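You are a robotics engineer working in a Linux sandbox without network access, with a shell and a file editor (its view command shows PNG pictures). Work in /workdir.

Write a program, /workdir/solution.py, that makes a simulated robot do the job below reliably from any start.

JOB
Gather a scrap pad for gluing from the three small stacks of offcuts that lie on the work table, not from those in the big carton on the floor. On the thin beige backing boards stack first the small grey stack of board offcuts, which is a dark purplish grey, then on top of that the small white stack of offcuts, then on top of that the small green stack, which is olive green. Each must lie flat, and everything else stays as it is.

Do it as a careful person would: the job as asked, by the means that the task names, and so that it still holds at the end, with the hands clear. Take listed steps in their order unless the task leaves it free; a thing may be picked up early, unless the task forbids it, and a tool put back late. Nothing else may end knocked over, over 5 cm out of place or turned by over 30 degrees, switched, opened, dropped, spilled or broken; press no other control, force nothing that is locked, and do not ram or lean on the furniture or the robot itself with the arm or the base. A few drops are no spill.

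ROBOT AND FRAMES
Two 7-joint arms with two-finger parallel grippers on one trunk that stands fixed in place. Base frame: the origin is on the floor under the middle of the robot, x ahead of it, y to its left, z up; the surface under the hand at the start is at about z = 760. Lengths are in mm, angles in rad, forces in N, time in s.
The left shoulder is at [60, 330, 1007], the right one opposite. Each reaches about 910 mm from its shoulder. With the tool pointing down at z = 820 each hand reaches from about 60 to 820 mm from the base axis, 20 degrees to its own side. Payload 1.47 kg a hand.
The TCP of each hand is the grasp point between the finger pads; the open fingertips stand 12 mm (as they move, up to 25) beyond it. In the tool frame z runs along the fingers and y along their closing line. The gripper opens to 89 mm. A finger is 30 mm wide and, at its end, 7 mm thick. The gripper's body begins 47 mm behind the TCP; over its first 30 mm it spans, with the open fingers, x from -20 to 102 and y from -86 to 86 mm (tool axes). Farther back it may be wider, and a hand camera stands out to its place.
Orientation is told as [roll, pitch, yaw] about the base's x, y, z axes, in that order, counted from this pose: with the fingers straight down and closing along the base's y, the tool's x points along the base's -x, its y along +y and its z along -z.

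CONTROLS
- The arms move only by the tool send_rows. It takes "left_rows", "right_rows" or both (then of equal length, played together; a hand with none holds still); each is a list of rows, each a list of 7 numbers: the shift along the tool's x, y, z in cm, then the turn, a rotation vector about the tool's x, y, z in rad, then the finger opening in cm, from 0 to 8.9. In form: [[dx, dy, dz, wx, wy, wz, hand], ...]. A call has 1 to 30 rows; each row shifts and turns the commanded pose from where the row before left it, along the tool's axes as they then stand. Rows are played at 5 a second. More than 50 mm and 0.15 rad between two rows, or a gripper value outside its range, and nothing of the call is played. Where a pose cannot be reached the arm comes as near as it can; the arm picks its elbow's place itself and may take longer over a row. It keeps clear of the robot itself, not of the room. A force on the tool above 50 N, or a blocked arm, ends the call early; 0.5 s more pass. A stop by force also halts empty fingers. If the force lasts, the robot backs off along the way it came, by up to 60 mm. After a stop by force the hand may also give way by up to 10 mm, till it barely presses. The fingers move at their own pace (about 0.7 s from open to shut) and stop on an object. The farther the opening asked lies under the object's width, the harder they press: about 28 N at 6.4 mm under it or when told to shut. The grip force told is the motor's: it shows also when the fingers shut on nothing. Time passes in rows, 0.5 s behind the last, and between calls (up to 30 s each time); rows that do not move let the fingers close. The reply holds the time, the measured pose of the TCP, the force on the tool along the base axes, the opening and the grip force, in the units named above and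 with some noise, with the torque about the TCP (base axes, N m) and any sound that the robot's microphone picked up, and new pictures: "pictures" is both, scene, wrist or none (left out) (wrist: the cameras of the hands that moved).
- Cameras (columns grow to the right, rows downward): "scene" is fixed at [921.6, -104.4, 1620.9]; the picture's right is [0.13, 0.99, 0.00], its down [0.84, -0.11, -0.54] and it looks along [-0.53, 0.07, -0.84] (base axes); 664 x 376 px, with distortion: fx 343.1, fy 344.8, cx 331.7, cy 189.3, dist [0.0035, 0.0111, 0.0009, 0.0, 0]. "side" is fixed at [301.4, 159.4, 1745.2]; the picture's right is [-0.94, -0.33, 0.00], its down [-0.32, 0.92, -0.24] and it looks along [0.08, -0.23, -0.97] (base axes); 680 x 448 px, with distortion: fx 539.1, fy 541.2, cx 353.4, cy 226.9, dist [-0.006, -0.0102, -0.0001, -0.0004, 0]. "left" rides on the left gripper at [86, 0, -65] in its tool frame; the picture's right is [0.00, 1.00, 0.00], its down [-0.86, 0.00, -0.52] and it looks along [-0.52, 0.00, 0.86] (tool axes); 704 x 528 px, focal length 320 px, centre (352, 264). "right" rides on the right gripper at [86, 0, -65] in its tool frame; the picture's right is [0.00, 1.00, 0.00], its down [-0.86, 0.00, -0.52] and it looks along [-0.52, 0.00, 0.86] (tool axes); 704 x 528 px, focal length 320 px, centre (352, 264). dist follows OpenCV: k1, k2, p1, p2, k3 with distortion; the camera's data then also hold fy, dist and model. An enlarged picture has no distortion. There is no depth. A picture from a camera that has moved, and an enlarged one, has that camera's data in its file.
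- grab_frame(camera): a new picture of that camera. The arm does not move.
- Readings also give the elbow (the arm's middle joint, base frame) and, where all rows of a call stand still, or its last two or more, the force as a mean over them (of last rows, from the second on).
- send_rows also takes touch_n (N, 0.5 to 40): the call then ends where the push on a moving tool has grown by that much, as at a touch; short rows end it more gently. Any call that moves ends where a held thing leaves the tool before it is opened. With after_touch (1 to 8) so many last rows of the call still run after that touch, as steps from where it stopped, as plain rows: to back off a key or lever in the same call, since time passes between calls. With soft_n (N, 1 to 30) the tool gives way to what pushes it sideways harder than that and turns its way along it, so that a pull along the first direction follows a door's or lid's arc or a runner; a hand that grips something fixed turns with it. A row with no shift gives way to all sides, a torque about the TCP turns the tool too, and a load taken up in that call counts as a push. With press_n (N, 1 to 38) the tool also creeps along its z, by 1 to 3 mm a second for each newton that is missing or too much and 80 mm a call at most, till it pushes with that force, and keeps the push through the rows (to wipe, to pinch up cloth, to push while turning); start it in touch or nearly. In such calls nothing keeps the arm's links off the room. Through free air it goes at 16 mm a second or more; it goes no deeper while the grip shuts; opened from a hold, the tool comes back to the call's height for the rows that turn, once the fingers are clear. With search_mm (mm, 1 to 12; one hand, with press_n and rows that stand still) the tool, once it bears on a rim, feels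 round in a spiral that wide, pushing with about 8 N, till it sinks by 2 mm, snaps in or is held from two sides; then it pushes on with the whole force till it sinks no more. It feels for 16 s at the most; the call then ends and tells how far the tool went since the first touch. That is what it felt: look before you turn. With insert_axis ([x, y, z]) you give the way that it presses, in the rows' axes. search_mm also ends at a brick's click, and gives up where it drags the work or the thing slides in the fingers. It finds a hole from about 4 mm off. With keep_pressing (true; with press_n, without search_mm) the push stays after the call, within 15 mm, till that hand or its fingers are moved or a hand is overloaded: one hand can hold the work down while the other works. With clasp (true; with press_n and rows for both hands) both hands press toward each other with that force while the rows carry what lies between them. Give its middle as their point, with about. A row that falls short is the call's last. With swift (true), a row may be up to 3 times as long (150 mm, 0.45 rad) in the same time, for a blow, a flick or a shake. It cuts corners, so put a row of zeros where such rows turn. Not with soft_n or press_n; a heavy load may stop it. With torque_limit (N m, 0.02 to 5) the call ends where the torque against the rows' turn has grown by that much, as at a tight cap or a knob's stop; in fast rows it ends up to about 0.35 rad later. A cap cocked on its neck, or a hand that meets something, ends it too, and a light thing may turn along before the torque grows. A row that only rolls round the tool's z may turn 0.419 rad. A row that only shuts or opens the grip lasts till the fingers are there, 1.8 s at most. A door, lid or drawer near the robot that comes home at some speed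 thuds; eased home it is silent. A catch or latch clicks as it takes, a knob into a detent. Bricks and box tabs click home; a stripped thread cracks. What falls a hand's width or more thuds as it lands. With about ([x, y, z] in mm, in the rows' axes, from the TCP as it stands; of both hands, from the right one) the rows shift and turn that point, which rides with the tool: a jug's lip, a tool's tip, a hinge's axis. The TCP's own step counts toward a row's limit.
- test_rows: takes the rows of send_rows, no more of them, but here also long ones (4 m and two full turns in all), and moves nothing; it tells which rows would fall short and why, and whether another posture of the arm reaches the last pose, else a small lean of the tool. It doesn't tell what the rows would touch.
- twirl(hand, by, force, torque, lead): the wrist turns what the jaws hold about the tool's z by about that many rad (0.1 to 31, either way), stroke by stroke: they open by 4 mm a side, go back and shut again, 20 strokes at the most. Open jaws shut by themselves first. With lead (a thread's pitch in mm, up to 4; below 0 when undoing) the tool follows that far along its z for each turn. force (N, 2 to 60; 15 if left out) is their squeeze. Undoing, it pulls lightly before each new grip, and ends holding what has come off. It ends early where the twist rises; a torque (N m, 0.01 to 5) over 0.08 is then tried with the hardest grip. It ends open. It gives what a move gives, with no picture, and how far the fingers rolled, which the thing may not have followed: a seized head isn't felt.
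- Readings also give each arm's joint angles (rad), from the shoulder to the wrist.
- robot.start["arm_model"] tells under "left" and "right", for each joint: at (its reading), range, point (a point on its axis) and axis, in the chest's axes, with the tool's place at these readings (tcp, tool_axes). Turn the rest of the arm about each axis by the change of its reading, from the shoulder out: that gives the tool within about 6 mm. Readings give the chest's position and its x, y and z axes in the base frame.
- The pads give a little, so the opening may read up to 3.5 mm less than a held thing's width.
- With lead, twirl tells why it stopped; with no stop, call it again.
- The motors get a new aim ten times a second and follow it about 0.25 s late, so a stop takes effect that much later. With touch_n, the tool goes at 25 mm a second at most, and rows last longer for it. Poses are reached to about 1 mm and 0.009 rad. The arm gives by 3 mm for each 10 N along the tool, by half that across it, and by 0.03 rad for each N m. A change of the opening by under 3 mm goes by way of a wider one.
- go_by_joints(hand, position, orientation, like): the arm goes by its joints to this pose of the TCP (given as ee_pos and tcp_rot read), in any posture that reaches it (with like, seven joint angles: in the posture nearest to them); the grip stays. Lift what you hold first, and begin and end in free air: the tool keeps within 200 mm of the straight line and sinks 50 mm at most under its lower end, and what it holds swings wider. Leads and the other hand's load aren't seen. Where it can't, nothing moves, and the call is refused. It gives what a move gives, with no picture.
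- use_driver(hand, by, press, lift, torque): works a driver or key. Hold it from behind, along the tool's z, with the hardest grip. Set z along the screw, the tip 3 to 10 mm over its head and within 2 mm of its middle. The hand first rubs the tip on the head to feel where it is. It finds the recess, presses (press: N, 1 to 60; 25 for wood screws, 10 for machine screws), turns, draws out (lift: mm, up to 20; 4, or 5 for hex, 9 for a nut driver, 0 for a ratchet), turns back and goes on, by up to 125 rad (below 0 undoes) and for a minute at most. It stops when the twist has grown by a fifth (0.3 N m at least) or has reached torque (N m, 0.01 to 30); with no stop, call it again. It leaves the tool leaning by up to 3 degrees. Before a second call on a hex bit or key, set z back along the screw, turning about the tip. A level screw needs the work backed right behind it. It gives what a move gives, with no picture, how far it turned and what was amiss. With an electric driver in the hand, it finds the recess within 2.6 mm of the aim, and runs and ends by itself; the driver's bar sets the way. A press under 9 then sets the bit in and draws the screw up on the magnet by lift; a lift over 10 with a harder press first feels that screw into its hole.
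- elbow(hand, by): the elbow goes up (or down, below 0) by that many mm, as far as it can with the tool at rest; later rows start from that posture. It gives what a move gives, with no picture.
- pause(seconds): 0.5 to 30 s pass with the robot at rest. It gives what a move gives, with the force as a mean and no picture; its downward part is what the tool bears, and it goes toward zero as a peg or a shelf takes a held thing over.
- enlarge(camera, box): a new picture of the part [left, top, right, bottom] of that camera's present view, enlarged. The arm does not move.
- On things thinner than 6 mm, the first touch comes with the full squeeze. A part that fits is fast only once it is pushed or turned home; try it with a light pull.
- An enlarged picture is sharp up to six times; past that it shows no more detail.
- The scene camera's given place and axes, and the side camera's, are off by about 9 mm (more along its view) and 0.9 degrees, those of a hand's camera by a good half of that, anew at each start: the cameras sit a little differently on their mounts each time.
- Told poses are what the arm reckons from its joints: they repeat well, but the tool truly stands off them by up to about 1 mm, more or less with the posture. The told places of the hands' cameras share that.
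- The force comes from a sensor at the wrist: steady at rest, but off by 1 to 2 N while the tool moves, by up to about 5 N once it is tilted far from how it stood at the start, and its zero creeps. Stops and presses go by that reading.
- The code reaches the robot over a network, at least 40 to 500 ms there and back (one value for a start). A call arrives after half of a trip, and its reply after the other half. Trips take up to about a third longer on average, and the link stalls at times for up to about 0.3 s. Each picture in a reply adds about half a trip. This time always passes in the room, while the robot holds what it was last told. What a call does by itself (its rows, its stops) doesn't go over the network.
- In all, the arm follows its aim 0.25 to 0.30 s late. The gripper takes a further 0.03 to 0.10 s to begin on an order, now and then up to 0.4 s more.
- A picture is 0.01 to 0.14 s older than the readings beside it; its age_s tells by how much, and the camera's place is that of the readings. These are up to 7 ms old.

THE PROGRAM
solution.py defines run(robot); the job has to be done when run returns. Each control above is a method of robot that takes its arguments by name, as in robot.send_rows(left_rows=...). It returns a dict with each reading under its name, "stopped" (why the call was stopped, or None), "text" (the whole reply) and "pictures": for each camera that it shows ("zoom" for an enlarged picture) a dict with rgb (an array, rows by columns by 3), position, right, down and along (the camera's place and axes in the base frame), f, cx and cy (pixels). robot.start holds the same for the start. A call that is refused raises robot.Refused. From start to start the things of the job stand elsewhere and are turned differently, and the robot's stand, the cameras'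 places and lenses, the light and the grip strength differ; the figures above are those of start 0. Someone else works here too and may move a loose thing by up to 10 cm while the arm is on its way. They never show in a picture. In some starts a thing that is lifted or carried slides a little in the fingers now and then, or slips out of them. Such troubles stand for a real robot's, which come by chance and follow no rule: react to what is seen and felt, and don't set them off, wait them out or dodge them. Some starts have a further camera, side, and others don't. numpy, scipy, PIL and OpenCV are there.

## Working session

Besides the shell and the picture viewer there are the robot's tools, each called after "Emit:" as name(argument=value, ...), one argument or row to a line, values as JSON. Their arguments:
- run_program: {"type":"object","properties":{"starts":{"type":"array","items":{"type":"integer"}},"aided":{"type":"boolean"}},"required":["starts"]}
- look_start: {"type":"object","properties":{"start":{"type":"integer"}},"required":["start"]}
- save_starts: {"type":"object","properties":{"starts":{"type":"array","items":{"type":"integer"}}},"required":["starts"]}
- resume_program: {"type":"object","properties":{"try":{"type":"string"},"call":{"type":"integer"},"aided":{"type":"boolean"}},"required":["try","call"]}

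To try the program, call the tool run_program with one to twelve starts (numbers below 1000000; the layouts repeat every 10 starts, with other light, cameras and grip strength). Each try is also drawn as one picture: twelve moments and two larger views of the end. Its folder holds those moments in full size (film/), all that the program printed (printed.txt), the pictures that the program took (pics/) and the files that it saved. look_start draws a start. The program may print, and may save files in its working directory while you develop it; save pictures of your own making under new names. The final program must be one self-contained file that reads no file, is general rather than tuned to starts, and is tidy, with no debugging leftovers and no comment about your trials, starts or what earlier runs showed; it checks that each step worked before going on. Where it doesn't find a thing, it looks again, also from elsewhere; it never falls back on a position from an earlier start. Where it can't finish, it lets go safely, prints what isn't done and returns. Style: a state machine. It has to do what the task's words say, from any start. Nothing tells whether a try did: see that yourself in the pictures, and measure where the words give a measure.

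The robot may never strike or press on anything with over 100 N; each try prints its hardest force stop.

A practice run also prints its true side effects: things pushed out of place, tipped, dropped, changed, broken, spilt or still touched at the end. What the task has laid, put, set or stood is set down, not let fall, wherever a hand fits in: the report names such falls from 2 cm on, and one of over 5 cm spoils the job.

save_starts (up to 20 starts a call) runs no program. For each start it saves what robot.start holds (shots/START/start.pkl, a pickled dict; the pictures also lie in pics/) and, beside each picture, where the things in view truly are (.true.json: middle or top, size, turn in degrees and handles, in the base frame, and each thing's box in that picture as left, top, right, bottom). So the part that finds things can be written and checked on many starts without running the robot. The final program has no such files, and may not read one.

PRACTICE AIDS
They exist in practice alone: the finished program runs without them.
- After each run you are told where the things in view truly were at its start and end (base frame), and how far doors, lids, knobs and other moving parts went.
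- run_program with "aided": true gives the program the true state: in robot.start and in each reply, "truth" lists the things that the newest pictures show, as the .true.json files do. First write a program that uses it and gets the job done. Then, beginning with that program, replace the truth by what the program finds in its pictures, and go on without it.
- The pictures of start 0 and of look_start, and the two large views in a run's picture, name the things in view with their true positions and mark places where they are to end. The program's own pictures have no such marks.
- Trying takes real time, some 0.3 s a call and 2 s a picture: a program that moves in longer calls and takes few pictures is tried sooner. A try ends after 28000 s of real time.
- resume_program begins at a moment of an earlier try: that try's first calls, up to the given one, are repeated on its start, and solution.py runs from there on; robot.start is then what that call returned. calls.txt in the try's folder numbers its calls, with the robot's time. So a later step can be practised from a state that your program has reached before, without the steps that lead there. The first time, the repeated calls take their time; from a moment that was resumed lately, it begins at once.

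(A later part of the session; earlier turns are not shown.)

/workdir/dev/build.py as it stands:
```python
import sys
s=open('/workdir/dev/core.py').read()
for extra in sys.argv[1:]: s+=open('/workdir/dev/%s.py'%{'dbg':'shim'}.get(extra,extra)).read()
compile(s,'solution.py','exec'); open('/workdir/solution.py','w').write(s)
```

```bash
cd /workdir; sed -n 431,1000p dev/core.py
```

```text
    shifted = candidates(box.name, views, box.bottom, area_around(box))
    return best_of((fit(other, views, others) for other in shifted), views, sides)


def find_anywhere(name, views, others):
    """The thing on the table, or else on top of or leaning on something; None if it isn't seen."""
    rough = []
    for level in TABLE_Z + np.arange(0, 61, 12):
        fits = [fit(box, views, []) for box in candidates(name, views, level, AREA)]
        box = best_of((fit(found.box.settled(others), views, others) for found in fits), views)
        if box:
            return box
        rough += fits
    rough.sort(key=lambda found: -np.nan_to_num(found.support).sum())
    return best_of((fit(found.box, views, others, TUMBLING) for found in rough[:6]), views)


def grain(view):
    """The fine speckle in the view, with even contrast."""
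    grey = view.log.mean(-1).astype(np.float32)
    speckle = cv2.GaussianBlur(grey, (0, 0), 1.0) - cv2.GaussianBlur(grey, (0, 0), 2.5)
    return speckle / np.sqrt(cv2.GaussianBlur(speckle ** 2, (0, 0), 3.0) + 1e-6) * view.clear


def top_face(box, view, image, overrun=0.0, cell=0.5):
    """The part of the image that shows the box's top, with rows along its length."""
    x, y = box.half[:2] - 2 + (overrun, 0)
    matrix = view.projection @ box.pose @ np.array([[0, cell, -x], [cell, 0, -y], [0, 0, box.half[2]], [0, 0, 1]])
    size = round(2 * y / cell), round(2 * x / cell)
    return cv2.warpPerspective(image, matrix, size, flags=cv2.INTER_LINEAR | cv2.WARP_INVERSE_MAP)


def slide_of(box, view, pattern, reach=25.0):
    """How a gripped box has slid and tipped between the fingers, told by the grain of its top."""
    image, best, slide = grain(view), 0.15, np.eye(4)
    for sink, pitch in itertools.product(np.arange(-16, 6), np.radians(np.arange(-20, 21, 2))):
        motion = nudge([0, 0, sink, 0, pitch, 0])
        face = top_face(Box(box.name, box.pose @ motion), view, image, reach)
        scores = cv2.matchTemplate(face, pattern, cv2.TM_CCORR_NORMED)[:, 0]
        if scores.max() > best:
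            best, slide = scores.max(), motion @ level_pose(np.linspace(-reach, reach, len(scores))[scores.argmax()])
    return slide


# ---------------------------------------------------------------- the arms

class Arm:
    def __init__(self, robot, name):
        self.robot, self.name = robot, name
        self.side = 1 if name == "left" else -1
        self.readings = robot.start
        self.shoulder = np.add(robot.start["chest position"], robot.start["arm_model"][name]["point"][0])
        self.opening = OPEN
        self.mount = None

    @property
    def pose(self):
        rotation = Rotation.from_euler("xyz", self.readings[self.name + "_tcp_rot"]).as_matrix()
        return frame(rotation @ FINGERS_DOWN, self.readings[self.name + "_ee_pos"])

    @property
    def width(self):
        return self.readings[self.name + "_gripper_width"]

    def azimuth(self, pose):
        return np.arctan2(pose[1, 3] - self.shoulder[1], pose[0, 3] - self.shoulder[0])

    def twist(self, pose, near=0.0):
        """The hand's heading against the arm's direction: about the angle of the last joint."""
        return near + wrap(np.arctan2(pose[0, 1], -pose[1, 1]) - self.azimuth(pose) - near)

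    def stretch(self, pose):
        """The distance from the shoulder to the wrist."""
        x, y, z = (self.shoulder - pose[:3, 3]) @ pose[:3, :3]
        return np.hypot(np.hypot(x, y) - WRIST_OFFSET, z + TOOL_LENGTH)

    def path(self, poses, step, turn):
        """Even steps from here through the poses, turning the way that the last joint has room for."""
        start = self.pose
        twist = self.twist(start, self.side * self.readings[self.name + "_joint angles"][6])
        path = []
        for end in poses:
            end_twist = self.twist(end, twist if abs(wrap(self.twist(end) - twist)) < 0.3 else 0.0)
            swing = end_twist - twist + self.azimuth(end) - self.azimuth(start)
            rest = Rotation.from_matrix(start[:3, :3].T @ (level_pose(yaw=-swing) @ end)[:3, :3]).as_rotvec()
            shift = end[:3, 3] - start[:3, 3]
            count = int(np.ceil(max(1, np.linalg.norm(shift) / step, (abs(swing) + np.linalg.norm(rest)) / turn)))
            for part in np.arange(1, count + 1) / count:
                turned = level_pose(yaw=swing * part) @ start @ nudge([0, 0, 0, *rest * part])
                path.append(frame(turned[:3, :3], start[:3, 3] + shift * part))
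            start, twist = end, end_twist
        return path

    def rows(self, path):
        steps = [np.linalg.inv(a) @ b for a, b in zip([self.pose] + path, path)]
        return [np.r_[step[:3, 3] / 10, Rotation.from_matrix(step[:3, :3]).as_rotvec(), self.opening / 10].tolist()
                for step in steps]

    def send(self, rows, **options):
        """Play the rows; False if they were stopped."""
        for first in range(0, len(rows), 30):
            self.readings = self.robot.send_rows(**{self.name + "_rows": rows[first:first + 30]}, **options)
            if self.readings["stopped"]:
                return False
        return True

    def still(self, count):
        return [[0.0] * 6 + [self.opening / 10]] * count

    def follow(self, path, **options):
        """True if the hand came to rest at the end of the path."""
        played = self.send(self.rows(path) + self.still(2), **options)
        return played and np.linalg.norm(self.pose[:3, 3] - path[-1][:3, 3]) < 6

    def move(self, *poses):
        return self.follow(self.path(poses, 45, 0.14))

    def feel_to(self, pose, step=5.0):
        """Move slowly; False if the hand touched something before it got there."""
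        return self.follow(self.path([pose], step, 0.03), touch_n=TOUCH_N)

    def above(self, pose, z):
        """The pose at that height, drawn inward where the arm would not reach it."""
        pose = raised(pose, z - pose[2, 3])
        inward = self.azimuth(pose) + np.pi
        while self.stretch(pose) > ARM_LENGTH - 5 and pose[0, 3] > self.shoulder[0]:
            pose = level_pose(3 * np.cos(inward), 3 * np.sin(inward)) @ pose
        return pose

    def rise_to(self, z):
        """Go straight up: out from beside a stack first, then on to that height."""
        if self.pose[2, 3] < z - 5:
            self.move(self.above(self.pose, min(z, self.pose[2, 3] + 35)), self.above(self.pose, z))

    def straighten(self):
        """Go to a pose high before the shoulder, with the elbow up and every joint far from its ends."""
        self.rise_to(TRAVEL_Z)
        pose = level_pose(*self.shoulder, -0.5 * self.side) @ tool_pose((520, 0, 0), 0, 0)
        angles = Rotation.from_matrix(pose[:3, :3] @ FINGERS_DOWN).as_euler("xyz")
        try:
            self.readings = self.robot.go_by_joints(hand=self.name, position=pose[:3, 3].tolist(),
                                                    orientation=angles.tolist(), like=ELBOW_UP)
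        except self.robot.Refused:
            self.move(pose)

    def can_follow(self, poses):
        rows = self.rows(self.path(poses, 250, 0.6))
        return "fall short" not in self.robot.test_rows(**{self.name + "_rows": rows})["text"]

    def set_opening(self, opening):
        if opening != self.opening:
            self.opening = opening
            self.send(self.still(1))
            self.send(self.still(2))

    def park(self):
        self.rise_to(TRAVEL_Z)
        self.move(tool_pose((330, 430 * self.side, 1080), np.radians(-120 * self.side), 0))

    def look(self):
        picture = self.robot.grab_frame(camera=self.name)["pictures"][self.name]
        return View(picture, self.pose, min(self.width, OPEN), self.mount)

    def tour(self, shift):
        """Pictures of the table from all round; the first tour also calibrates the camera."""
        self.straighten()
        self.set_opening(OPEN)
        stops = [tool_pose(np.add((x, -self.side * y, TOUR_Z), shift), np.radians(-self.side * heading), np.radians(lean))
                 for x, y, heading, lean in TOUR]
        views = []
        for stop in stops:
            self.move(stop)
            views.append(self.look())
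        if self.mount is None:
            self.mount = calibrate(views)
            for view in views:
                view.set_mount(self.mount)
        return views


# ---------------------------------------------------------------- planning a move

# grip: the tool's pose in the box's frame. box and goal are turned so that their x is the hand's heading.
Plan = namedtuple("Plan", "cost arm box grip goal")
HALF_TURN = level_pose(yaw=np.pi)


def approach_opening(box):
    return min(OPEN, 2 * box.half[1] + 14)


def grips(box):
    """Grips across the box's width, with their costs. Leaning the hand lets the arm reach farther."""
    for lean, shift in itertools.product((20, 10, 30, 40, 0, 48, 55), (0, -8, 8, -16, 16, -24, 24)):
        angle = np.radians(lean)
        z = TIP_CLEARANCE - box.half[2] + tip_reach(2 * box.half[1] - 2) * np.cos(angle) + 15 * np.sin(angle)
        z += 16 * abs(box.pose[2, 1])  # on a stack that leans sideways, one finger is the lower
        yield abs(lean - 20) / 20 + (shift / 15) ** 2, tool_pose((shift, 0, z), 0, angle)


def places_on(base, box):
    """Poses for the box on the base, with their costs: centred and square is best."""
    room = base.half[0] - box.half[0]
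    for skew, shift in itertools.product((0, -8, 8, -16, 16, -28, 28, -50, 50, 90), (0, -0.4, 0.4, -0.8, 0.8)):
        pose = base.pose @ level_pose(shift * room, 0, base.half[2] + box.half[2], np.radians(skew))
        yield min(abs(skew), 45) / 3 + abs(shift * room) / 4, pose


def hand_points(opening):
    """Points on the fingers and on the low parts of the hand, in the tool's frame."""
    gap, tip = opening / 2, tip_reach(opening)
    fingers = np.mgrid[-15:15:7j, gap - 3:gap + 9:4j, tip - 30:tip + 3:4j].reshape(3, -1).T
    body = np.mgrid[-20:20:3j, 50:86:3j, -47:-47:1j].reshape(3, -1).T
    camera = np.mgrid[40:102:4j, 10:20:2j, -47:-47:1j].reshape(3, -1).T
    wrist = np.mgrid[-45:-45:1j, 20:20:1j, -200:-100:3j].reshape(3, -1).T
    half = np.vstack([fingers, body, camera, wrist])
    return np.vstack([half, half * (1, -1, 1)])


class Planner:
    def __init__(self, box, others, clutter, bumps):
        self.box, self.others, self.clutter, self.bumps = box, others, clutter, bumps
        self.hand = hand_points(approach_opening(box))

    def hand_cost(self, arm, tool):
        """What speaks against having the open hand at this pose; infinite if it is out of reach."""
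        stretch, twist = max(arm.stretch(tool), arm.stretch(raised(tool, 50))), abs(arm.twist(tool))
        if stretch > ARM_LENGTH or twist > np.radians(135):
            return np.inf
        points = apply(tool, self.hand)
        cells = ((points[:, :2] - AREA[:2]) / MAP_CELL).round().astype(int).clip(0, np.subtract(self.clutter.shape, 1))
        risk = np.interp(points[:, 2] - TABLE_Z, (10, 35, 110), (0.5, 0.03, 0))
        cost = risk @ self.clutter[cells[:, 0], cells[:, 1]]
        cost += sum(np.sum(other.covers(points, 2) & (points[:, 2] < other.top - 1)) for other in self.others)
        cost += sum(6 for bump in self.bumps if np.abs(bump - tool)[:3, 3].max() < 7 and np.abs(bump - tool)[:3, :3].max() < 0.3)
        return cost + max(0, stretch - 610) / 15 + max(0, twist / np.radians(30) - 2.5) ** 2

    def plans(self, arms, places):
        """Ways to bring the box to one of the places, the best first. The first arm is preferred."""
        picks = [self.box.pose, self.box.pose @ HALF_TURN]
        places = [(cost, turned) for cost, pose in places for turned in (pose, pose @ HALF_TURN)]
        plans = []
        for (rank, arm), (grip_cost, grip) in itertools.product(enumerate(arms), grips(self.box)):
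            pick_costs = [self.hand_cost(arm, pick @ grip) for pick in picks]
            if min(pick_costs) == np.inf:
                continue
            place_cost, place = min(((cost + self.hand_cost(arm, pose @ grip), pose) for cost, pose in places),
                                    key=lambda option: option[0])
            for pick_cost, pick in zip(pick_costs, picks):
                plans.append(Plan(4 * rank + grip_cost + pick_cost + place_cost, arm,
                                  Box(self.box.name, pick), grip, Box(self.box.name, place)))
        return sorted((plan for plan in plans if plan.cost < np.inf), key=lambda plan: plan.cost)

    def free_places(self, arm):
        """Poses on bare table before the robot from which that arm can take the box with any lean."""
        room = ndimage.distance_transform_edt(~self.clutter) * MAP_CELL
        for x, y in itertools.product(range(380, 661, 40), range(-200, 201, 40)):
            yaw = arm.azimuth(level_pose(x, y))
            spot = Box(self.box.name, level_pose(x, y, TABLE_Z + self.box.half[2], yaw))
            points = spot.grid(-18, -1)
            cells = ((points[:, :2] - AREA[:2]) / MAP_CELL).astype(int)
            if room[cells[:, 0], cells[:, 1]].min() > 0 and not any(other.covers(points, 8).any() for other in self.others):
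                yield np.hypot(x - 500, y) / 100, spot.pose


# ---------------------------------------------------------------- the job

class State(Enum):
    START = auto()
    SURVEY = auto()
    PLAN = auto()
    APPROACH = auto()
    GRASP = auto()
    CARRY = auto()
    SET_DOWN = auto()
    PUT_BACK = auto()
    INSPECT = auto()
    LEAVE = auto()
    END = auto()


class Job:
    def __init__(self, robot):
        self.arms = [Arm(robot, "right"), Arm(robot, "left")]  # the first is at work, the other is parked
        self.boxes = {}  # by name, as last seen
        self.layers = 1  # how many things of ORDER make up the pad so far
        self.clutter = None
        self.bumps = []  # tool poses on the way to which the hand met something
        self.plan = None
        self.held = None  # the carried box's pose in the tool's frame
        self.pattern = None  # the grain of its top
        self.surveys = self.fruitless_surveys = self.plans_made = 0

    @property
    def arm(self):
        return self.arms[0]

    @property
    def pad(self):
        return [self.boxes[name] for name in ORDER[:self.layers]]

    def others(self, name):
        return [box for box in self.boxes.values() if box.name != name]

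    def run(self):
        steps = {State.START: self.start, State.SURVEY: self.survey, State.PLAN: self.make_plan,
                 State.APPROACH: self.approach, State.GRASP: self.grasp, State.CARRY: self.carry,
                 State.SET_DOWN: self.set_down, State.PUT_BACK: self.put_back, State.INSPECT: self.inspect,
                 State.LEAVE: self.leave}
        state = State.START
        while state is not State.END:
            try:
                state = steps[state]()
            except self.arm.robot.Refused as refusal:
                print(f"The robot refused a call: {refusal}")
                state = State.END if state is State.LEAVE else State.LEAVE
        for name in ORDER[self.layers:]:
            print(f"Not done: the {name} stack is not on the pad.")

    def start(self):
        self.arms[1].park()
        return State.SURVEY

    def change_arms(self):
        self.arm.park()
        self.arms.reverse()

    def find_loose(self, name, views):
        box = find_anywhere(name, views, self.others(name))
        if box:
            self.boxes[name] = box
        return box

    def find_pad(self, views, loose):
        """Find the pad by its top layer, which tells by its height that the others are under it."""
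        while self.layers > 1:
            old = self.pad[-1]
            top = find_again(old, views, loose, sides=3)
            if top:
                turn = wrap(2 * (top.yaw - old.yaw)) / 2
                shift = level_pose(*top.centre, turn) @ level_pose(*-old.centre)
                above = [Box(box.name, shift @ box.pose) for box in self.pad[1:]]
                backing = fit(Box(ORDER[0], shift @ self.pad[0].pose), views, above + loose)
                if convincing(backing, sides=3) and above[0].lies_on(backing.box):
                    self.boxes.update({box.name: box for box in [backing.box] + above})
                    return True
            print(f"The {old.name} stack is no longer on the pad.")
            self.layers -= 1
            loose += filter(None, [self.find_loose(old.name, views)])
        if ORDER[0] in self.boxes:
            backing = find_again(self.pad[0], views, loose, sides=3)
        else:
            backing = find_anywhere(ORDER[0], views, [])
        if backing:
            self.boxes[ORDER[0]] = backing
        return backing is not None

    def survey(self):
        """Tour the table and find the pad and the loose stacks; after a miss, from elsewhere."""
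        if self.surveys == MAX_SURVEYS or self.fruitless_surveys == 4:
            return State.LEAVE
        self.surveys += 1
        if self.fruitless_surveys >= 2:
            self.change_arms()
        views = self.arm.tour((-40, 70 * self.arm.side, -60) if self.fruitless_surveys % 2 else (0, 0, 0))
        self.fruitless_surveys += 1
        if self.arm.mount is None:
            print("The hand camera could not be calibrated.")
            return State.SURVEY
        loose = list(filter(None, (self.find_loose(name, views) for name in reversed(ORDER[self.layers:]))))
        if not self.find_pad(views, loose):
            print("The backing boards were not found.")
            return State.SURVEY
        if self.layers < len(ORDER) and ORDER[self.layers] not in (box.name for box in loose):
            print(f"The {ORDER[self.layers]} stack was not found.")
            return State.SURVEY
        self.clutter = clutter_map(views, self.boxes.values())
        self.fruitless_surveys = 0
        return State.PLAN

    def make_plan(self):
        """Choose arm, grip and place for the next stack: on the pad, or first on a handier spot."""
        if self.layers == len(ORDER) or self.plans_made == MAX_PLANS:
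            return State.LEAVE
        name = ORDER[self.layers]
        if name not in self.boxes:
            return State.SURVEY
        box, base = self.boxes[name], self.pad[-1]
        if box.lies_on(base):
            print(f"The {name} stack lies on the pad.")
            self.layers += 1
            return State.PLAN
        self.plans_made += 1
        self.arm.straighten()
        planner = Planner(box, self.others(name), self.clutter, self.bumps)
        self.plan = self.first_feasible(planner.plans(self.arms, places_on(base, box)))
        if self.plan is None:
            placer = min(self.arms, key=lambda arm: np.linalg.norm(arm.shoulder - base.centre))
            places = [(cost, pose) for cost, pose in planner.free_places(placer)
                      if np.linalg.norm(pose[:3, 3] - box.centre) > 30]
            self.plan = self.first_feasible(planner.plans(self.arms, places)) if places else None
        if self.plan is None:
            print(f"There is no way to move the {name} stack.")
            return State.LEAVE
        if self.plan.arm is not self.arm:
            self.change_arms()
            return State.SURVEY if self.arm.mount is None else State.PLAN
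        return State.APPROACH

    def first_feasible(self, plans):
        for plan in plans[:25]:
            pick, place = plan.box.pose @ plan.grip, plan.goal.pose @ plan.grip
            way = [plan.arm.above(pick, TRAVEL_Z), pick, raised(pick, 50), raised(place, 50), place]
            if plan.arm.can_follow(way):
                return plan
        return None

    def sight_stack(self):
        """Look at the planned stack and update the plan. Gives how far it is off, or None if it isn't seen."""
        planned = self.plan.box
        box = find_again(planned, [self.arm.look()], self.others(planned.name), sides=3)
        if box is None:
            return None
        if abs(wrap(box.yaw - planned.yaw)) > np.pi / 2:
            box = Box(box.name, box.pose @ HALF_TURN)
        self.boxes[box.name] = box
        self.plan = self.plan._replace(box=box)
        return box.offset(planned)

    def approach(self):
        """Come down over the stack in stages, looking at it from each."""
        arm = self.arm
        arm.set_opening(approach_opening(self.plan.box))
        pick = self.plan.box.pose @ self.plan.grip
        if not arm.move(arm.above(pick, TRAVEL_Z), arm.above(pick, pick[2, 3] + 90)):
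            self.bumps.append(pick)
            return State.PLAN
        for height in (None, 30):
            if height and not arm.feel_to(raised(self.plan.box.pose @ self.plan.grip, height)):
                self.bumps.append(pick)
                return State.PLAN
            off = self.sight_stack()
            if off is None or off > 12:
                print(f"The {self.plan.box.name} stack is not where it was.")
                self.bumps.append(pick)
                return State.SURVEY if off is None and not height else State.PLAN
        return State.GRASP

    def grasp(self):
        """Lower the fingers beside the stack, see that it is between them, and shut them."""
        arm, box = self.arm, self.plan.box
        pick = box.pose @ self.plan.grip
        arm.move(raised(pick, 26))
        if not arm.feel_to(pick, step=3.0) and arm.pose[2, 3] > pick[2, 3] + 4:
            print(f"The fingers met something on the way down to the {box.name} stack.")
            self.bumps.append(pick)
            return State.PLAN
        if not convincing(as_seen(box, [arm.look()], [], slack=5), sides=2):
            print(f"The {box.name} stack is not between the fingers.")
            self.bumps.append(pick)
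            return State.PLAN
        arm.set_opening(0.0)
        if not self.grips_stack():
            print(f"The fingers did not shut on the {box.name} stack.")
            arm.set_opening(approach_opening(box))
            return State.SURVEY
        x, _, z = (np.linalg.inv(arm.pose) @ box.pose)[:3, 3]
        self.held = frame(self.plan.grip[:3, :3].T, (x, 0, z))
        view = arm.look()
        self.pattern = top_face(self.carried, view, grain(view))
        return State.CARRY

    @property
    def carried(self):
        return Box(self.plan.box.name, self.arm.pose @ self.held)

    def grips_stack(self):
        return -7 < self.arm.width - 2 * self.plan.box.half[1] < 9

    def lost_stack(self):
        print(f"The {self.plan.box.name} stack slipped out of the fingers.")
        self.held = None
        del self.boxes[self.plan.box.name]
        return State.SURVEY

    def check_slide(self, view):
        """Update where the carried stack sits in the fingers."""
        slide = slide_of(self.carried, view, self.pattern)
        if np.linalg.norm(slide[:3, 3]) > 2.5 or abs(slide[0, 2]) > 0.05:
            print(f"The {self.plan.box.name} stack slid in the fingers.")
        self.held = self.held @ slide

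    def convey(self, pose):
        """Carry the stack level and low to above that pose, higher only over other stacks."""
        arm, name = self.arm, self.plan.box.name
        path = [arm.pose] + arm.path([pose @ np.linalg.inv(self.held)], 22, 0.09)
        boxes = [Box(name, tool @ self.held) for tool in path]
        floors = [max([TABLE_Z + CARRY_HEIGHT] + [other.top + PASSING_GAP for other in self.others(name)
                                                  if other.covers(box.grid(0, -1), 30).any()]) for box in boxes]
        floors = ndimage.maximum_filter1d(floors, 3)
        path = [raised(tool, floor - box.grid(0, -1)[:, 2].min()) for tool, box, floor in zip(path, boxes, floors)]
        return arm.follow(arm.path(path, 30, 0.12))

    def pad_in_place(self, view):
        """Whether the edges of the pad that should show past the carried stack do so."""
        pile = self.pad + [self.carried]
        return not any(np.any(as_seen(layer, [view], pile[level + 1:], slack=5).support < 0.3)
                       for level, layer in enumerate(self.pad))

    def carry(self):
        """Bring the stack to just short of its place, where the camera sees both it and the pad."""
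        arrived = self.convey(self.plan.goal.pose @ level_pose(-35))
        if not self.grips_stack():
            return self.lost_stack()
        view = self.arm.look()
        self.check_slide(view)
        if not arrived or not self.pad_in_place(view):
            print("The pad is not where it was." if arrived else "The hand did not get to the pad.")
            return State.PUT_BACK
        return State.SET_DOWN

    def lower_onto(self, goal):
        """Lower the stack onto the goal until it bears; gives how far over the goal it then is."""
        if self.convey(goal.pose) and self.grips_stack():
            self.check_slide(self.arm.look())
            tool = goal.pose @ np.linalg.inv(self.held)
            if self.arm.feel_to(raised(tool, 8)):
                self.arm.feel_to(raised(tool, -9), step=1.5)
        return self.carried.bottom - goal.bottom

    def let_go(self):
        self.boxes[self.plan.box.name] = self.carried.settled(self.others(self.plan.box.name))
        self.arm.set_opening(approach_opening(self.plan.box))
        self.held = None

    def set_down(self):
        """Let go only where the stack bears at the right height and the pad is under it."""
        height = self.lower_onto(self.plan.goal)
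        if not self.grips_stack():
            return self.lost_stack()
        if not -7 < height < 16 or not self.pad_in_place(self.arm.look()):
            print(f"The {self.plan.box.name} stack did not come to bear on the pad.")
            self.bumps.append(self.plan.goal.pose @ self.plan.grip)
            return State.PUT_BACK
        self.let_go()
        return State.INSPECT

    def put_back(self):
        """Set the stack down where it came from, or else where it is, to look round with an empty hand."""
        if self.lower_onto(self.plan.box) > 10 and self.grips_stack():
            self.arm.feel_to(raised(self.arm.pose, TABLE_Z - 5 - self.carried.bottom), step=3.0)
        if not self.grips_stack():
            return self.lost_stack()
        self.let_go()
        return State.SURVEY

    def inspect(self):
        """See from two sides how the stack has come to lie."""
        arm, name = self.arm, self.plan.box.name
        placed = self.boxes[name]
        arm.rise_to(arm.pose[2, 3] + 80)
        views = []
        for swing in (-0.6, 0.6):
            pose = level_pose(*placed.centre, arm.azimuth(placed.pose) + swing) @ tool_pose((-60, 0, 0), 0, 0.55)
            arm.move(arm.above(pose, TRAVEL_Z))
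            views.append(arm.look())
        box = find_again(placed, views, [])
        if box is None:
            return State.SURVEY
        backing = fit(self.pad[0], views, self.pad[1:] + [box])
```

```bash
cd /workdir; sed -n 995,1020p dev/core.py; echo ------; cat dev/shim.py; echo ------; cat dev/faults.py; echo ------; cat dev/replay.py; echo -----; cat dev/show.py
```

```text
            arm.move(arm.above(pose, TRAVEL_Z))
            views.append(arm.look())
        box = find_again(placed, views, [])
        if box is None:
            return State.SURVEY
        backing = fit(self.pad[0], views, self.pad[1:] + [box])
        if not convincing(backing, sides=3) or np.linalg.norm(backing.box.centre - self.pad[0].centre) > 7:
            return State.SURVEY
        if box.offset(placed) > 6:
            self.boxes[name] = box.settled(self.others(name))
        return State.PLAN

    def leave(self):
        """Take the hand away, empty."""
        if self.held is not None:
            self.put_back()
        self.arm.park()
        return State.END


def run(robot):
    Job(robot).run()
------


# ---- development shim
import pickle as _pk, time as _tm, builtins as _bi, traceback as _tb
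_LOG = []; _TXT = []; _NOW = [0.0, 0]
def _w(*a): _TXT.append('%6.1f #%d ' % tuple(_NOW) + ' '.join(str(x) for x in a))
def print(*a): _w('>>', *a); _bi.print('%.0f' % _NOW[0], *a)
def _b(b): return 'None' if b is None else '%s(%.1f %.1f %.1f y%.1f t%.1f)' % (b.name, *b.centre, np.degrees(b.yaw), np.degrees(b.tilt))
class _Proxy:
    def __init__(s, r): s._r = r; s.start = r.start; s.Refused = r.Refused
    def __getattr__(s, k):
        f = getattr(s._r, k)
        def g(**kw):
            r = f(**kw); _NOW[1] += 1; _NOW[0] = r.get('time', _NOW[0]); _LOG.append((k, kw, r))
            if k == 'send_rows':
                h = 'left' if 'left_rows' in kw else 'right'
                _w(' rows', h[0], len(kw[h + '_rows']), 'T' if 'touch_n' in kw else '', r[h + '_ee_pos'], 'w', r[h + '_gripper_width'], r[h + '_finger_force'], 'F', r[h + '_ft_force'], 'J', np.round(r[h + '_joint angles'], 1).tolist(), r['stopped'] or '', [v for q, v in r.items() if 'sound' in q or 'heard' in q or 'short' in q] or '')
            if k == 'go_by_joints': _w(' joints', r[kw['hand'] + '_ee_pos'], np.round(r[kw['hand'] + '_joint angles'], 1).tolist(), r['stopped'] or '')
            if k == 'test_rows': _w(' test', r['text'][:200])
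            if k == 'grab_frame' and 'truth' in r:
                _w(' truth', [(o['name'][:5], o['centre'], o['yaw'], o['tilt']) for o in r['truth'] if o['name'].endswith(' stack') and o['centre'][2] > 700])
            return r
        return g
_fit0 = fit
def fit(box, views, others, freedom=SLIDING):
    r = _fit0(box, views, others, freedom)
    if len(views) < 3: _w('  fit', len(views), _b(r.box), np.round(r.support, 2), 'moved', np.round(box.local(r.box.centre), 1))
    return r
_slide0 = slide_of
def slide_of(box, view, pattern):
    r = _slide0(box, view, pattern); _w('  slide', np.round(r[:3, 3], 1), 'pitch %.0f' % np.degrees(r[0, 2]), _b(Box(box.name, box.pose @ r))); return r
_seen0 = as_seen
def as_seen(box, views, others, slack=3.0):
    r = _seen0(box, views, others, slack)
    if slack != 3.0: _w('  seen', _b(box), np.round(r.support, 2))
    return r
def _wrap(n):
    f = getattr(Job, n)
    def g(s, *a):
        t = _tm.time(); r = f(s, *a); _w('==', n, '->', r, '%.1fs' % (_tm.time() - t))
        if n in ('survey', 'inspect'): _w('   ', *[_b(b) for b in s.boxes.values()])
        if n == 'make_plan' and s.plan and r is State.APPROACH:
            p = s.plan; _w('    plan', p.arm.name, 'cost %.1f lean %.0f shift %.0f' % (p.cost, np.degrees(np.arcsin(p.grip[0, 2])), p.grip[0, 3]), _b(p.box), _b(p.goal), 'stretch %.0f %.0f' % (p.arm.stretch(p.box.pose @ p.grip), p.arm.stretch(p.goal.pose @ p.grip)))
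        return r
    setattr(Job, n, g)
for _n in 'survey make_plan approach grasp carry set_down put_back inspect leave'.split(): _wrap(_n)
_run0 = run
def run(robot):
    try: _run0(_Proxy(robot))
    except Exception: _w(_tb.format_exc()); raise
    finally:
        open('log.txt', 'w').write('\n'.join(_TXT) + '\n'); _pk.dump((robot.start, _LOG), open('log.pkl', 'wb'))
------


# ---- fault injection (development only)
_F = {  # by the grey stack's x at the start
 456: {'grey': [('abs', 578, -100, -20), ('goal', -10, 52, 5)], 'white': [('green', -48, 0, 20), ('goal', -72, 0, 0)], 'green': [('goal', -62, 5, 0)]},
 354: {'grey': [('white', -20, 40, 30)], 'white': [('goal', -10, 44, 8)], 'green': [('goal', -30, 10, 10), ('goal', 0, 44, 0)]},
}
_carry0 = Job.carry
def _carry(s):
    key = [o['centre'][0] for o in s.arm.robot.start['truth'] if o['name'].startswith('grey board')]
    todo = _F.get(int(key[0]), {}).get(s.plan.box.name) if key else None
    if not todo: return _carry0(s)
    ref, a, b, yaw = todo.pop(0); yaw = np.radians(yaw)
    if ref == 'abs': pose = level_pose(a, b, 790, yaw)
    elif ref == 'goal': pose = s.plan.goal.pose @ level_pose(a, b, 0, yaw)
    else: pose = level_pose(*s.boxes[ref].centre, s.plan.goal.yaw) @ level_pose(a, b, 0, yaw)
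    if s.convey(pose) and s.grips_stack():
        _w('FAULT drop', ref, a, b); s.arm.set_opening(OPEN)
    return s.lost_stack()
Job.carry = _carry
------
"""load a run's log.pkl and give the hand views with the calibrated mount"""
import pickle, sys, numpy as np, importlib.util
spec = importlib.util.spec_from_file_location('core', '/workdir/dev/core.py'); C = importlib.util.module_from_spec(spec); spec.loader.exec_module(C)
import os
def load(run):
    start, log = pickle.load(open(f'/workdir/runs/{run}/log.pkl', 'rb'))
    last = {'left': start, 'right': start}; out = {}
    for i, (k, kw, r) in enumerate(log, 1):
        if 'right_ee_pos' in r: last = {'left': r, 'right': r}
        if k == 'grab_frame' and kw['camera'] in last:
            h = kw['camera']; rd = last[h]
            pose = C.frame(C.Rotation.from_euler('xyz', rd[h+'_tcp_rot']).as_matrix() @ C.FINGERS_DOWN, rd[h+'_ee_pos'])
            out[i] = (h, r['pictures'][h], pose, min(rd[h+'_gripper_width'], 89), r.get('truth'))
    return start, log, out
def views(run):
    start, log, out = load(run)
    f = f'/workdir/runs/{run}/mounts.pkl'
    if os.path.exists(f): mounts = pickle.load(open(f, 'rb'))
    else:
        mounts = {}
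        for h in ('left', 'right'):
            first = [o for o in out.values() if o[0] == h][:6]
            if len(first) == 6: mounts[h] = C.calibrate([C.View(*o[1:4], None) for o in first])
        pickle.dump(mounts, open(f, 'wb'))
    V = {}
    for i, o in out.items():
        V[i] = C.View(*o[1:4], mounts.get(o[0])); V[i].truth = o[4]
    return V
NAMES = {'grey ': 'grey', 'white': 'white', 'green': 'green', 'backi': 'backing'}
def truth_boxes(truth):
    B = {}
    for o in truth or []:
        if o['name'].endswith(' stack') and o['centre'][2] > 700 and o['name'][:5] in NAMES:
            n = NAMES[o['name'][:5]]
            B[n] = C.Box(n, C.level_pose(*o['centre'], np.radians(o['yaw'] + (90 if o['size'][1] > o['size'][0] else 0))))
    return B
import cv2
from PIL import Image
def draw(v, boxes=(), label=''):
    im = v.rgb.copy()
    for b, col in boxes:
        c = np.array([[x, y, z] for z in (1, -1) for x, y in ((1, 1), (1, -1), (-1, -1), (-1, 1))]) * b.half
        p = (v.project(C.apply(b.pose, c)) * 8).astype(np.int32)
        cv2.polylines(im, [p[:4]], True, col, 1, cv2.LINE_AA, 3)
    cv2.putText(im, label, (5, 20), 0, 0.7, (255, 0, 0), 2)
    return im
def sheet(ims, cols=2, scale=1.0, out='/tmp/a.png'):
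    ims = list(ims) + [np.zeros_like(ims[0])] * (-len(ims) % cols)
    im = np.vstack([np.hstack(ims[i:i + cols]) for i in range(0, len(ims), cols)])
    Image.fromarray(cv2.resize(im, None, fx=scale, fy=scale, interpolation=cv2.INTER_AREA)).save(out)
-----
import sys,re
run,a,b=sys.argv[1],float(sys.argv[2]),float(sys.argv[3])
last=None; tour=0
for l in open(f'/workdir/runs/{run}/log.txt'):
    l=l.rstrip()
    try: t=float(l[:6])
    except: print(l); continue
    if not a<=t<=b: continue
    if ' truth ' in l:
        x=l.split('truth')[1]; x=re.sub(r"\.0\b|'|\[|\]|,","",x)
        if x==last: continue
        last=x; l=l.split('truth')[0]+'truth'+x
    if ' rows ' in l:
        if len(sys.argv)>4 and 'stopped' not in l: continue
        l=re.sub(r' J \[.*?\]','',l) ; l=l.replace('the force on the tool changed by as much as was asked','TOUCH'); l=re.sub(r'; the commanded pose.*','',l)
    print(l[:200].replace('  ',' '))
```

```bash
cd /workdir; ls runs/008_start40 runs/008_start43; cat runs/008_start40/printed.txt | tail -80
```

```text
runs/008_start40:
calls.txt
film
film.png
log.pkl
log.txt
pics
printed.txt
solution.py

runs/008_start43:
calls.txt
film
film.png
log.pkl
log.txt
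pics
printed.txt
solution.py
70 The grey stack slipped out of the fingers.
133 The grey stack slipped out of the fingers.
214 The grey stack lies on the pad.
240 The white stack slipped out of the fingers.
305 The white stack slipped out of the fingers.
383 The white stack lies on the pad.
415 The green stack slipped out of the fingers.
456 The green stack is not where it was.
466 The green stack is not where it was.
485 The fingers met something on the way down to the green stack.
496 The green stack is not where it was.
507 The green stack is not where it was.
528 The fingers met something on the way down to the green stack.
547 The fingers met something on the way down to the green stack.
562 The green stack is not where it was.
574 The green stack is not where it was.
595 The fingers met something on the way down to the green stack.
606 The green stack is not where it was.
616 The green stack is not where it was.
632 The green stack is not where it was.
644 The green stack is not where it was.
666 The fingers met something on the way down to the green stack.
685 The fingers met something on the way down to the green stack.
706 The fingers met something on the way down to the green stack.
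727 The fingers met something on the way down to the green stack.
747 The fingers met something on the way down to the green stack.
758 The green stack is not where it was.
779 The fingers met something on the way down to the green stack.
799 The fingers met something on the way down to the green stack.
810 The green stack is not where it was.
831 The fingers met something on the way down to the green stack.
851 The fingers met something on the way down to the green stack.
863 The green stack is not where it was.
885 The fingers met something on the way down to the green stack.
906 The fingers met something on the way down to the green stack.
926 The fingers met something on the way down to the green stack.
939 The green stack is not where it was.
959 The fingers met something on the way down to the green stack.
978 The fingers met something on the way down to the green stack.
989 The green stack is not where it was.
995 Not done: the green stack is not on the pad.
```

```bash
cd /workdir; python3 dev/build.py; tail -5 solution.py; cp dev/core.py dev/core_v2.py
```

```text
        return State.END


def run(robot):
    Job(robot).run()
```

Emit:
run_program(
  starts=[102,101],
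)

```text
start 102: the program ran to its end; ended at 164 s after 97 calls; force stops 0; side effects: none; picture: runs/009_start102/film.png
truly, at the start (base frame, mm): grey board offcut stack middle [446.0, -62.0, 771.0], turned -35.0 degrees; backing board stack middle [874.0, -69.0, 765.0], turned 107.0 degrees; white offcut stack middle [341.0, 108.0, 773.0], turned -5.0 degrees; green offcut stack middle [490.0, 146.0, 771.0], turned -87.0 degrees; yellow invoice sheet 01256 middle [439.0, 337.0, 783.0], its own corners [[311.0, 458.0, 783.0], [290.0, 243.0, 783.0], [568.0, 216.0, 783.0], [588.0, 431.0, 783.0]], 100% lying open; yellow invoice sheet 01255 middle [438.0, 338.0, 783.0], its own corners [[309.0, 458.0, 783.0], [290.0, 243.0, 783.0], [568.0, 218.0, 783.0], [586.0, 433.0, 783.0]], 100% lying open; yellow invoice sheet 01254 middle [439.0, 339.0, 784.0], its own corners [[310.0, 459.0, 784.0], [290.0, 244.0, 784.0], [568.0, 218.0, 784.0], [588.0, 434.0, 784.0]], 100% lying open; key middle [534.0, -225.0, 771.0], turned to 0.0 degrees (shut 0.0, open 40.0); yellow invoice sheet 01253 middle [439.0, 340.0, 784.0], its own corners [[309.0, 459.0, 784.0], [291.0, 243.0, 784.0], [569.0, 221.0, 784.0], [587.0, 436.0, 784.0]], 100% lying open; yellow invoice sheet 01252 middle [440.0, 342.0, 784.0], its own corners [[308.0, 459.0, 784.0], [293.0, 244.0, 784.0], [572.0, 224.0, 784.0], [587.0, 440.0, 784.0]], 100% lying open; black rag middle [360.0, -228.0, 772.0], its own corners [[291.0, -275.0, 763.0], [431.0, -271.0, 764.0], [424.0, -180.0, 761.0], [287.0, -189.0, 757.0]], 67% lying open; yellow invoice sheet 01251 middle [409.0, 346.0, 784.0], its own corners [[300.0, 484.0, 784.0], [248.0, 275.0, 777.0], [518.0, 208.0, 785.0], [570.0,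 417.0, 785.0]], 100% lying open; banded yellow invoice bundle 01257 middle [438.0, 337.0, 777.0], turned -96.0 degrees; key middle [539.0, -225.0, 768.0], turned to 0.0 degrees (shut 0.0, open 60.0); paper clip middle [473.0, -240.0, 761.0], turned -150.0 degrees; key middle [545.0, -227.0, 765.0], turned to 0.0 degrees (shut 0.0, open 80.0)
truly, at the end (base frame, mm): grey board offcut stack middle [876.0, -68.0, 781.0], turned 18.0 degrees; backing board stack middle [874.0, -69.0, 765.0], turned 107.0 degrees; white offcut stack middle [874.0, -69.0, 805.0], turned 16.0 degrees; green offcut stack middle [875.0, -68.0, 829.0], turned -73.0 degrees; pink invoice sheet 01251 middle [392.0, 446.0, 784.0], its own corners [[317.0, 606.0, 785.0], [222.0, 413.0, 765.0], [467.0, 286.0, 785.0], [565.0, 479.0, 783.0]], 100% lying open; yellow invoice sheet 01251 middle [409.0, 346.0, 784.0], its own corners [[300.0, 484.0, 784.0], [248.0, 275.0, 777.0], [518.0, 208.0, 785.0], [570.0, 417.0, 785.0]], 100% lying open; red rag middle [328.0, -333.0, 770.0], its own corners [[314.0, -262.0, 762.0], [320.0, -404.0, 762.0], [349.0, -399.0, 765.0], [347.0, -267.0, 766.0]], 68% lying open; yellow invoice sheet 01252 middle [440.0, 342.0, 784.0], its own corners [[308.0, 459.0, 784.0], [293.0, 244.0, 784.0], [572.0, 224.0, 784.0], [587.0, 440.0, 784.0]], 100% lying open; yellow invoice sheet 01253 middle [439.0, 340.0, 784.0], its own corners [[309.0, 459.0, 784.0], [291.0, 243.0, 784.0], [569.0, 221.0, 784.0], [587.0, 436.0, 784.0]], 100% lying open; yellow invoice sheet 01254 middle [439.0, 339.0, 784.0], its own corners [[310.0, 459.0, 784.0], [290.0, 244.0, 784.0], [568.0, 218.0, 784.0], [588.0, 434.0, 784.0]], 100% lying open; yellow invoice sheet 01255 middle [438.0, 338.0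, 783.0], its own corners [[309.0, 458.0, 783.0], [290.0, 243.0, 783.0], [568.0, 218.0, 783.0], [586.0, 433.0, 783.0]], 100% lying open; yellow invoice sheet 01256 middle [439.0, 337.0, 783.0], its own corners [[311.0, 458.0, 783.0], [290.0, 243.0, 783.0], [568.0, 216.0, 783.0], [588.0, 431.0, 783.0]], 100% lying open; banded yellow invoice bundle 01257 middle [438.0, 337.0, 777.0], turned -96.0 degrees; flowered rag middle [402.0, -347.0, 759.0], its own corners [[363.0, -263.0, 767.0], [358.0, -396.0, 707.0], [435.0, -394.0, 698.0], [437.0, -263.0, 763.0]], 55% lying open; banded yellow invoice bundle 01401 middle [439.0, 338.0, 766.0], turned -96.0 degrees; red bottle cap middle [470.0, -338.0, 767.0], turned -90.0 degrees
truly, parts that move: key turns from 0 (shut) to 40 (open) degrees: 0 at the start, 0 to 0 on the way, 0 at the end; key turns from 0 (shut) to 60 (open) degrees: 0 at the start, 0 to 0 on the way, 0 at the end; key turns from 0 (shut) to 80 (open) degrees: 0 at the start, 0 to 0 on the way, 0 at the end; key turns from 0 (shut) to 100 (open) degrees: 0 at the start, 0 to 0 on the way, 0 at the end; blue case lid turns from 0 (shut) to 110 (open) degrees: -0 at the start, -0 to -0 on the way, -0 at the end
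The grey stack lies on the pad.
The white stack lies on the pad.
The green stack lies on the pad.

start 101: the program ran to its end; ended at 353 s after 217 calls; force stops 0; side effects: none; picture: runs/009_start101/film.png
truly, at the start (base frame, mm): grey board offcut stack middle [470.0, -1.0, 771.0], turned 169.0 degrees; backing board stack middle [670.0, -142.0, 765.0], turned -92.0 degrees; white offcut stack middle [394.0, 121.0, 773.0], turned 179.0 degrees; green offcut stack middle [601.0, 144.0, 771.0], turned -117.0 degrees; black rag middle [410.0, -228.0, 772.0], its own corners [[341.0, -275.0, 763.0], [481.0, -271.0, 764.0], [474.0, -180.0, 761.0], [337.0, -189.0, 757.0]], 67% lying open; yellow invoice sheet 01251 middle [459.0, 346.0, 784.0], its own corners [[350.0, 484.0, 784.0], [298.0, 275.0, 777.0], [568.0, 208.0, 785.0], [620.0, 417.0, 785.0]], 100% lying open; yellow invoice sheet 01255 middle [488.0, 338.0, 783.0], its own corners [[359.0, 458.0, 783.0], [340.0, 243.0, 783.0], [618.0, 218.0, 783.0], [636.0, 433.0, 783.0]], 100% lying open; yellow invoice sheet 01256 middle [489.0, 337.0, 783.0], its own corners [[361.0, 458.0, 783.0], [340.0, 243.0, 783.0], [618.0, 216.0, 783.0], [638.0, 431.0, 783.0]], 100% lying open; yellow invoice sheet 01254 middle [489.0, 339.0, 784.0], its own corners [[360.0, 459.0, 784.0], [340.0, 244.0, 784.0], [618.0, 218.0, 784.0], [638.0, 434.0, 784.0]], 100% lying open; yellow invoice sheet 01253 middle [489.0, 340.0, 784.0], its own corners [[359.0, 459.0, 784.0], [341.0, 243.0, 784.0], [619.0, 221.0, 784.0], [637.0, 436.0, 784.0]], 100% lying open; yellow invoice sheet 01252 middle [490.0, 342.0, 784.0], its own corners [[358.0, 459.0, 784.0], [343.0, 244.0, 784.0], [622.0, 224.0, 784.0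], [637.0, 440.0, 784.0]], 100% lying open; paper clip middle [523.0, -240.0, 761.0], turned -150.0 degrees; banded yellow invoice bundle 01257 middle [488.0, 337.0, 777.0], turned -96.0 degrees; red rag middle [378.0, -333.0, 770.0], its own corners [[364.0, -262.0, 762.0], [370.0, -404.0, 762.0], [399.0, -399.0, 765.0], [397.0, -267.0, 766.0]], 68% lying open; white paper slip middle [516.0, -296.0, 760.0], its own corners [[488.0, -265.0, 760.0], [475.0, -299.0, 760.0], [544.0, -327.0, 760.0], [558.0, -293.0, 760.0]], 100% lying open; key middle [584.0, -225.0, 771.0], turned to 0.0 degrees (shut 0.0, open 40.0)
truly, at the end (base frame, mm): grey board offcut stack middle [666.0, -140.0, 781.0], turned 178.0 degrees; backing board stack middle [670.0, -142.0, 765.0], turned -92.0 degrees; white offcut stack middle [667.0, -139.0, 805.0], turned 178.0 degrees; green offcut stack middle [664.0, -137.0, 829.0], turned -92.0 degrees; pink invoice sheet 01251 middle [442.0, 446.0, 784.0], its own corners [[367.0, 606.0, 785.0], [272.0, 413.0, 765.0], [517.0, 286.0, 785.0], [615.0, 479.0, 783.0]], 100% lying open; red rag middle [378.0, -333.0, 770.0], its own corners [[364.0, -262.0, 762.0], [370.0, -404.0, 762.0], [399.0, -399.0, 765.0], [397.0, -267.0, 766.0]], 68% lying open; yellow invoice sheet 01251 middle [459.0, 346.0, 784.0], its own corners [[350.0, 484.0, 784.0], [298.0, 275.0, 777.0], [568.0, 208.0, 785.0], [620.0, 417.0, 785.0]], 100% lying open; yellow invoice sheet 01252 middle [490.0, 342.0, 784.0], its own corners [[358.0, 459.0, 784.0], [343.0, 244.0, 784.0], [622.0, 224.0, 784.0], [637.0, 440.0, 784.0]], 100% lying open; yellow invoice sheet 01253 middle [489.0, 340.0, 784.0], its own corners [[359.0, 459.0, 784.0], [341.0, 243.0, 784.0], [619.0, 221.0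, 784.0], [637.0, 436.0, 784.0]], 100% lying open; yellow invoice sheet 01254 middle [489.0, 339.0, 784.0], its own corners [[360.0, 459.0, 784.0], [340.0, 244.0, 784.0], [618.0, 218.0, 784.0], [638.0, 434.0, 784.0]], 100% lying open; yellow invoice sheet 01255 middle [488.0, 338.0, 783.0], its own corners [[359.0, 458.0, 783.0], [340.0, 243.0, 783.0], [618.0, 218.0, 783.0], [636.0, 433.0, 783.0]], 100% lying open; yellow invoice sheet 01256 middle [489.0, 337.0, 783.0], its own corners [[361.0, 458.0, 783.0], [340.0, 243.0, 783.0], [618.0, 216.0, 783.0], [638.0, 431.0, 783.0]], 100% lying open; banded yellow invoice bundle 01257 middle [488.0, 337.0, 777.0], turned -96.0 degrees; flowered rag middle [452.0, -347.0, 759.0], its own corners [[413.0, -263.0, 767.0], [408.0, -396.0, 707.0], [485.0, -394.0, 698.0], [487.0, -263.0, 763.0]], 55% lying open; banded yellow invoice bundle 01401 middle [489.0, 338.0, 766.0], turned -96.0 degrees; pink invoice sheet 01252 middle [450.0, 616.0, 784.0], its own corners [[310.0, 723.0, 780.0], [312.0, 507.0, 779.0], [591.0, 509.0, 785.0], [589.0, 725.0, 785.0]], 100% lying open
truly, parts that move: key turns from 0 (shut) to 40 (open) degrees: 0 at the start, 0 to 0 on the way, 0 at the end; key turns from 0 (shut) to 40 (open) degrees: 0 at the start, 0 to 0 on the way, 0 at the end; key turns from 0 (shut) to 60 (open) degrees: 0 at the start, 0 to 0 on the way, 0 at the end; key turns from 0 (shut) to 80 (open) degrees: 0 at the start, 0 to 0 on the way, 0 at the end; key turns from 0 (shut) to 100 (open) degrees: 0 at the start, 0 to 0 on the way, 0 at the end; blue case lid turns from 0 (shut) to 110 (open) degrees: -0 at the start, -0 to -0 on the way, -0 at the end; key turns from 0 (shut) to 60 (open) degrees: 0 at the start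, 0 to 0 on the way, 0 at the end
The grey stack slid in the fingers.
The grey stack lies on the pad.
The white stack slipped out of the fingers.
The white stack slipped out of the fingers.
The white stack slid in the fingers.
The white stack lies on the pad.
The green stack slipped out of the fingers.
The green stack slipped out of the fingers.
The green stack lies on the pad.
```

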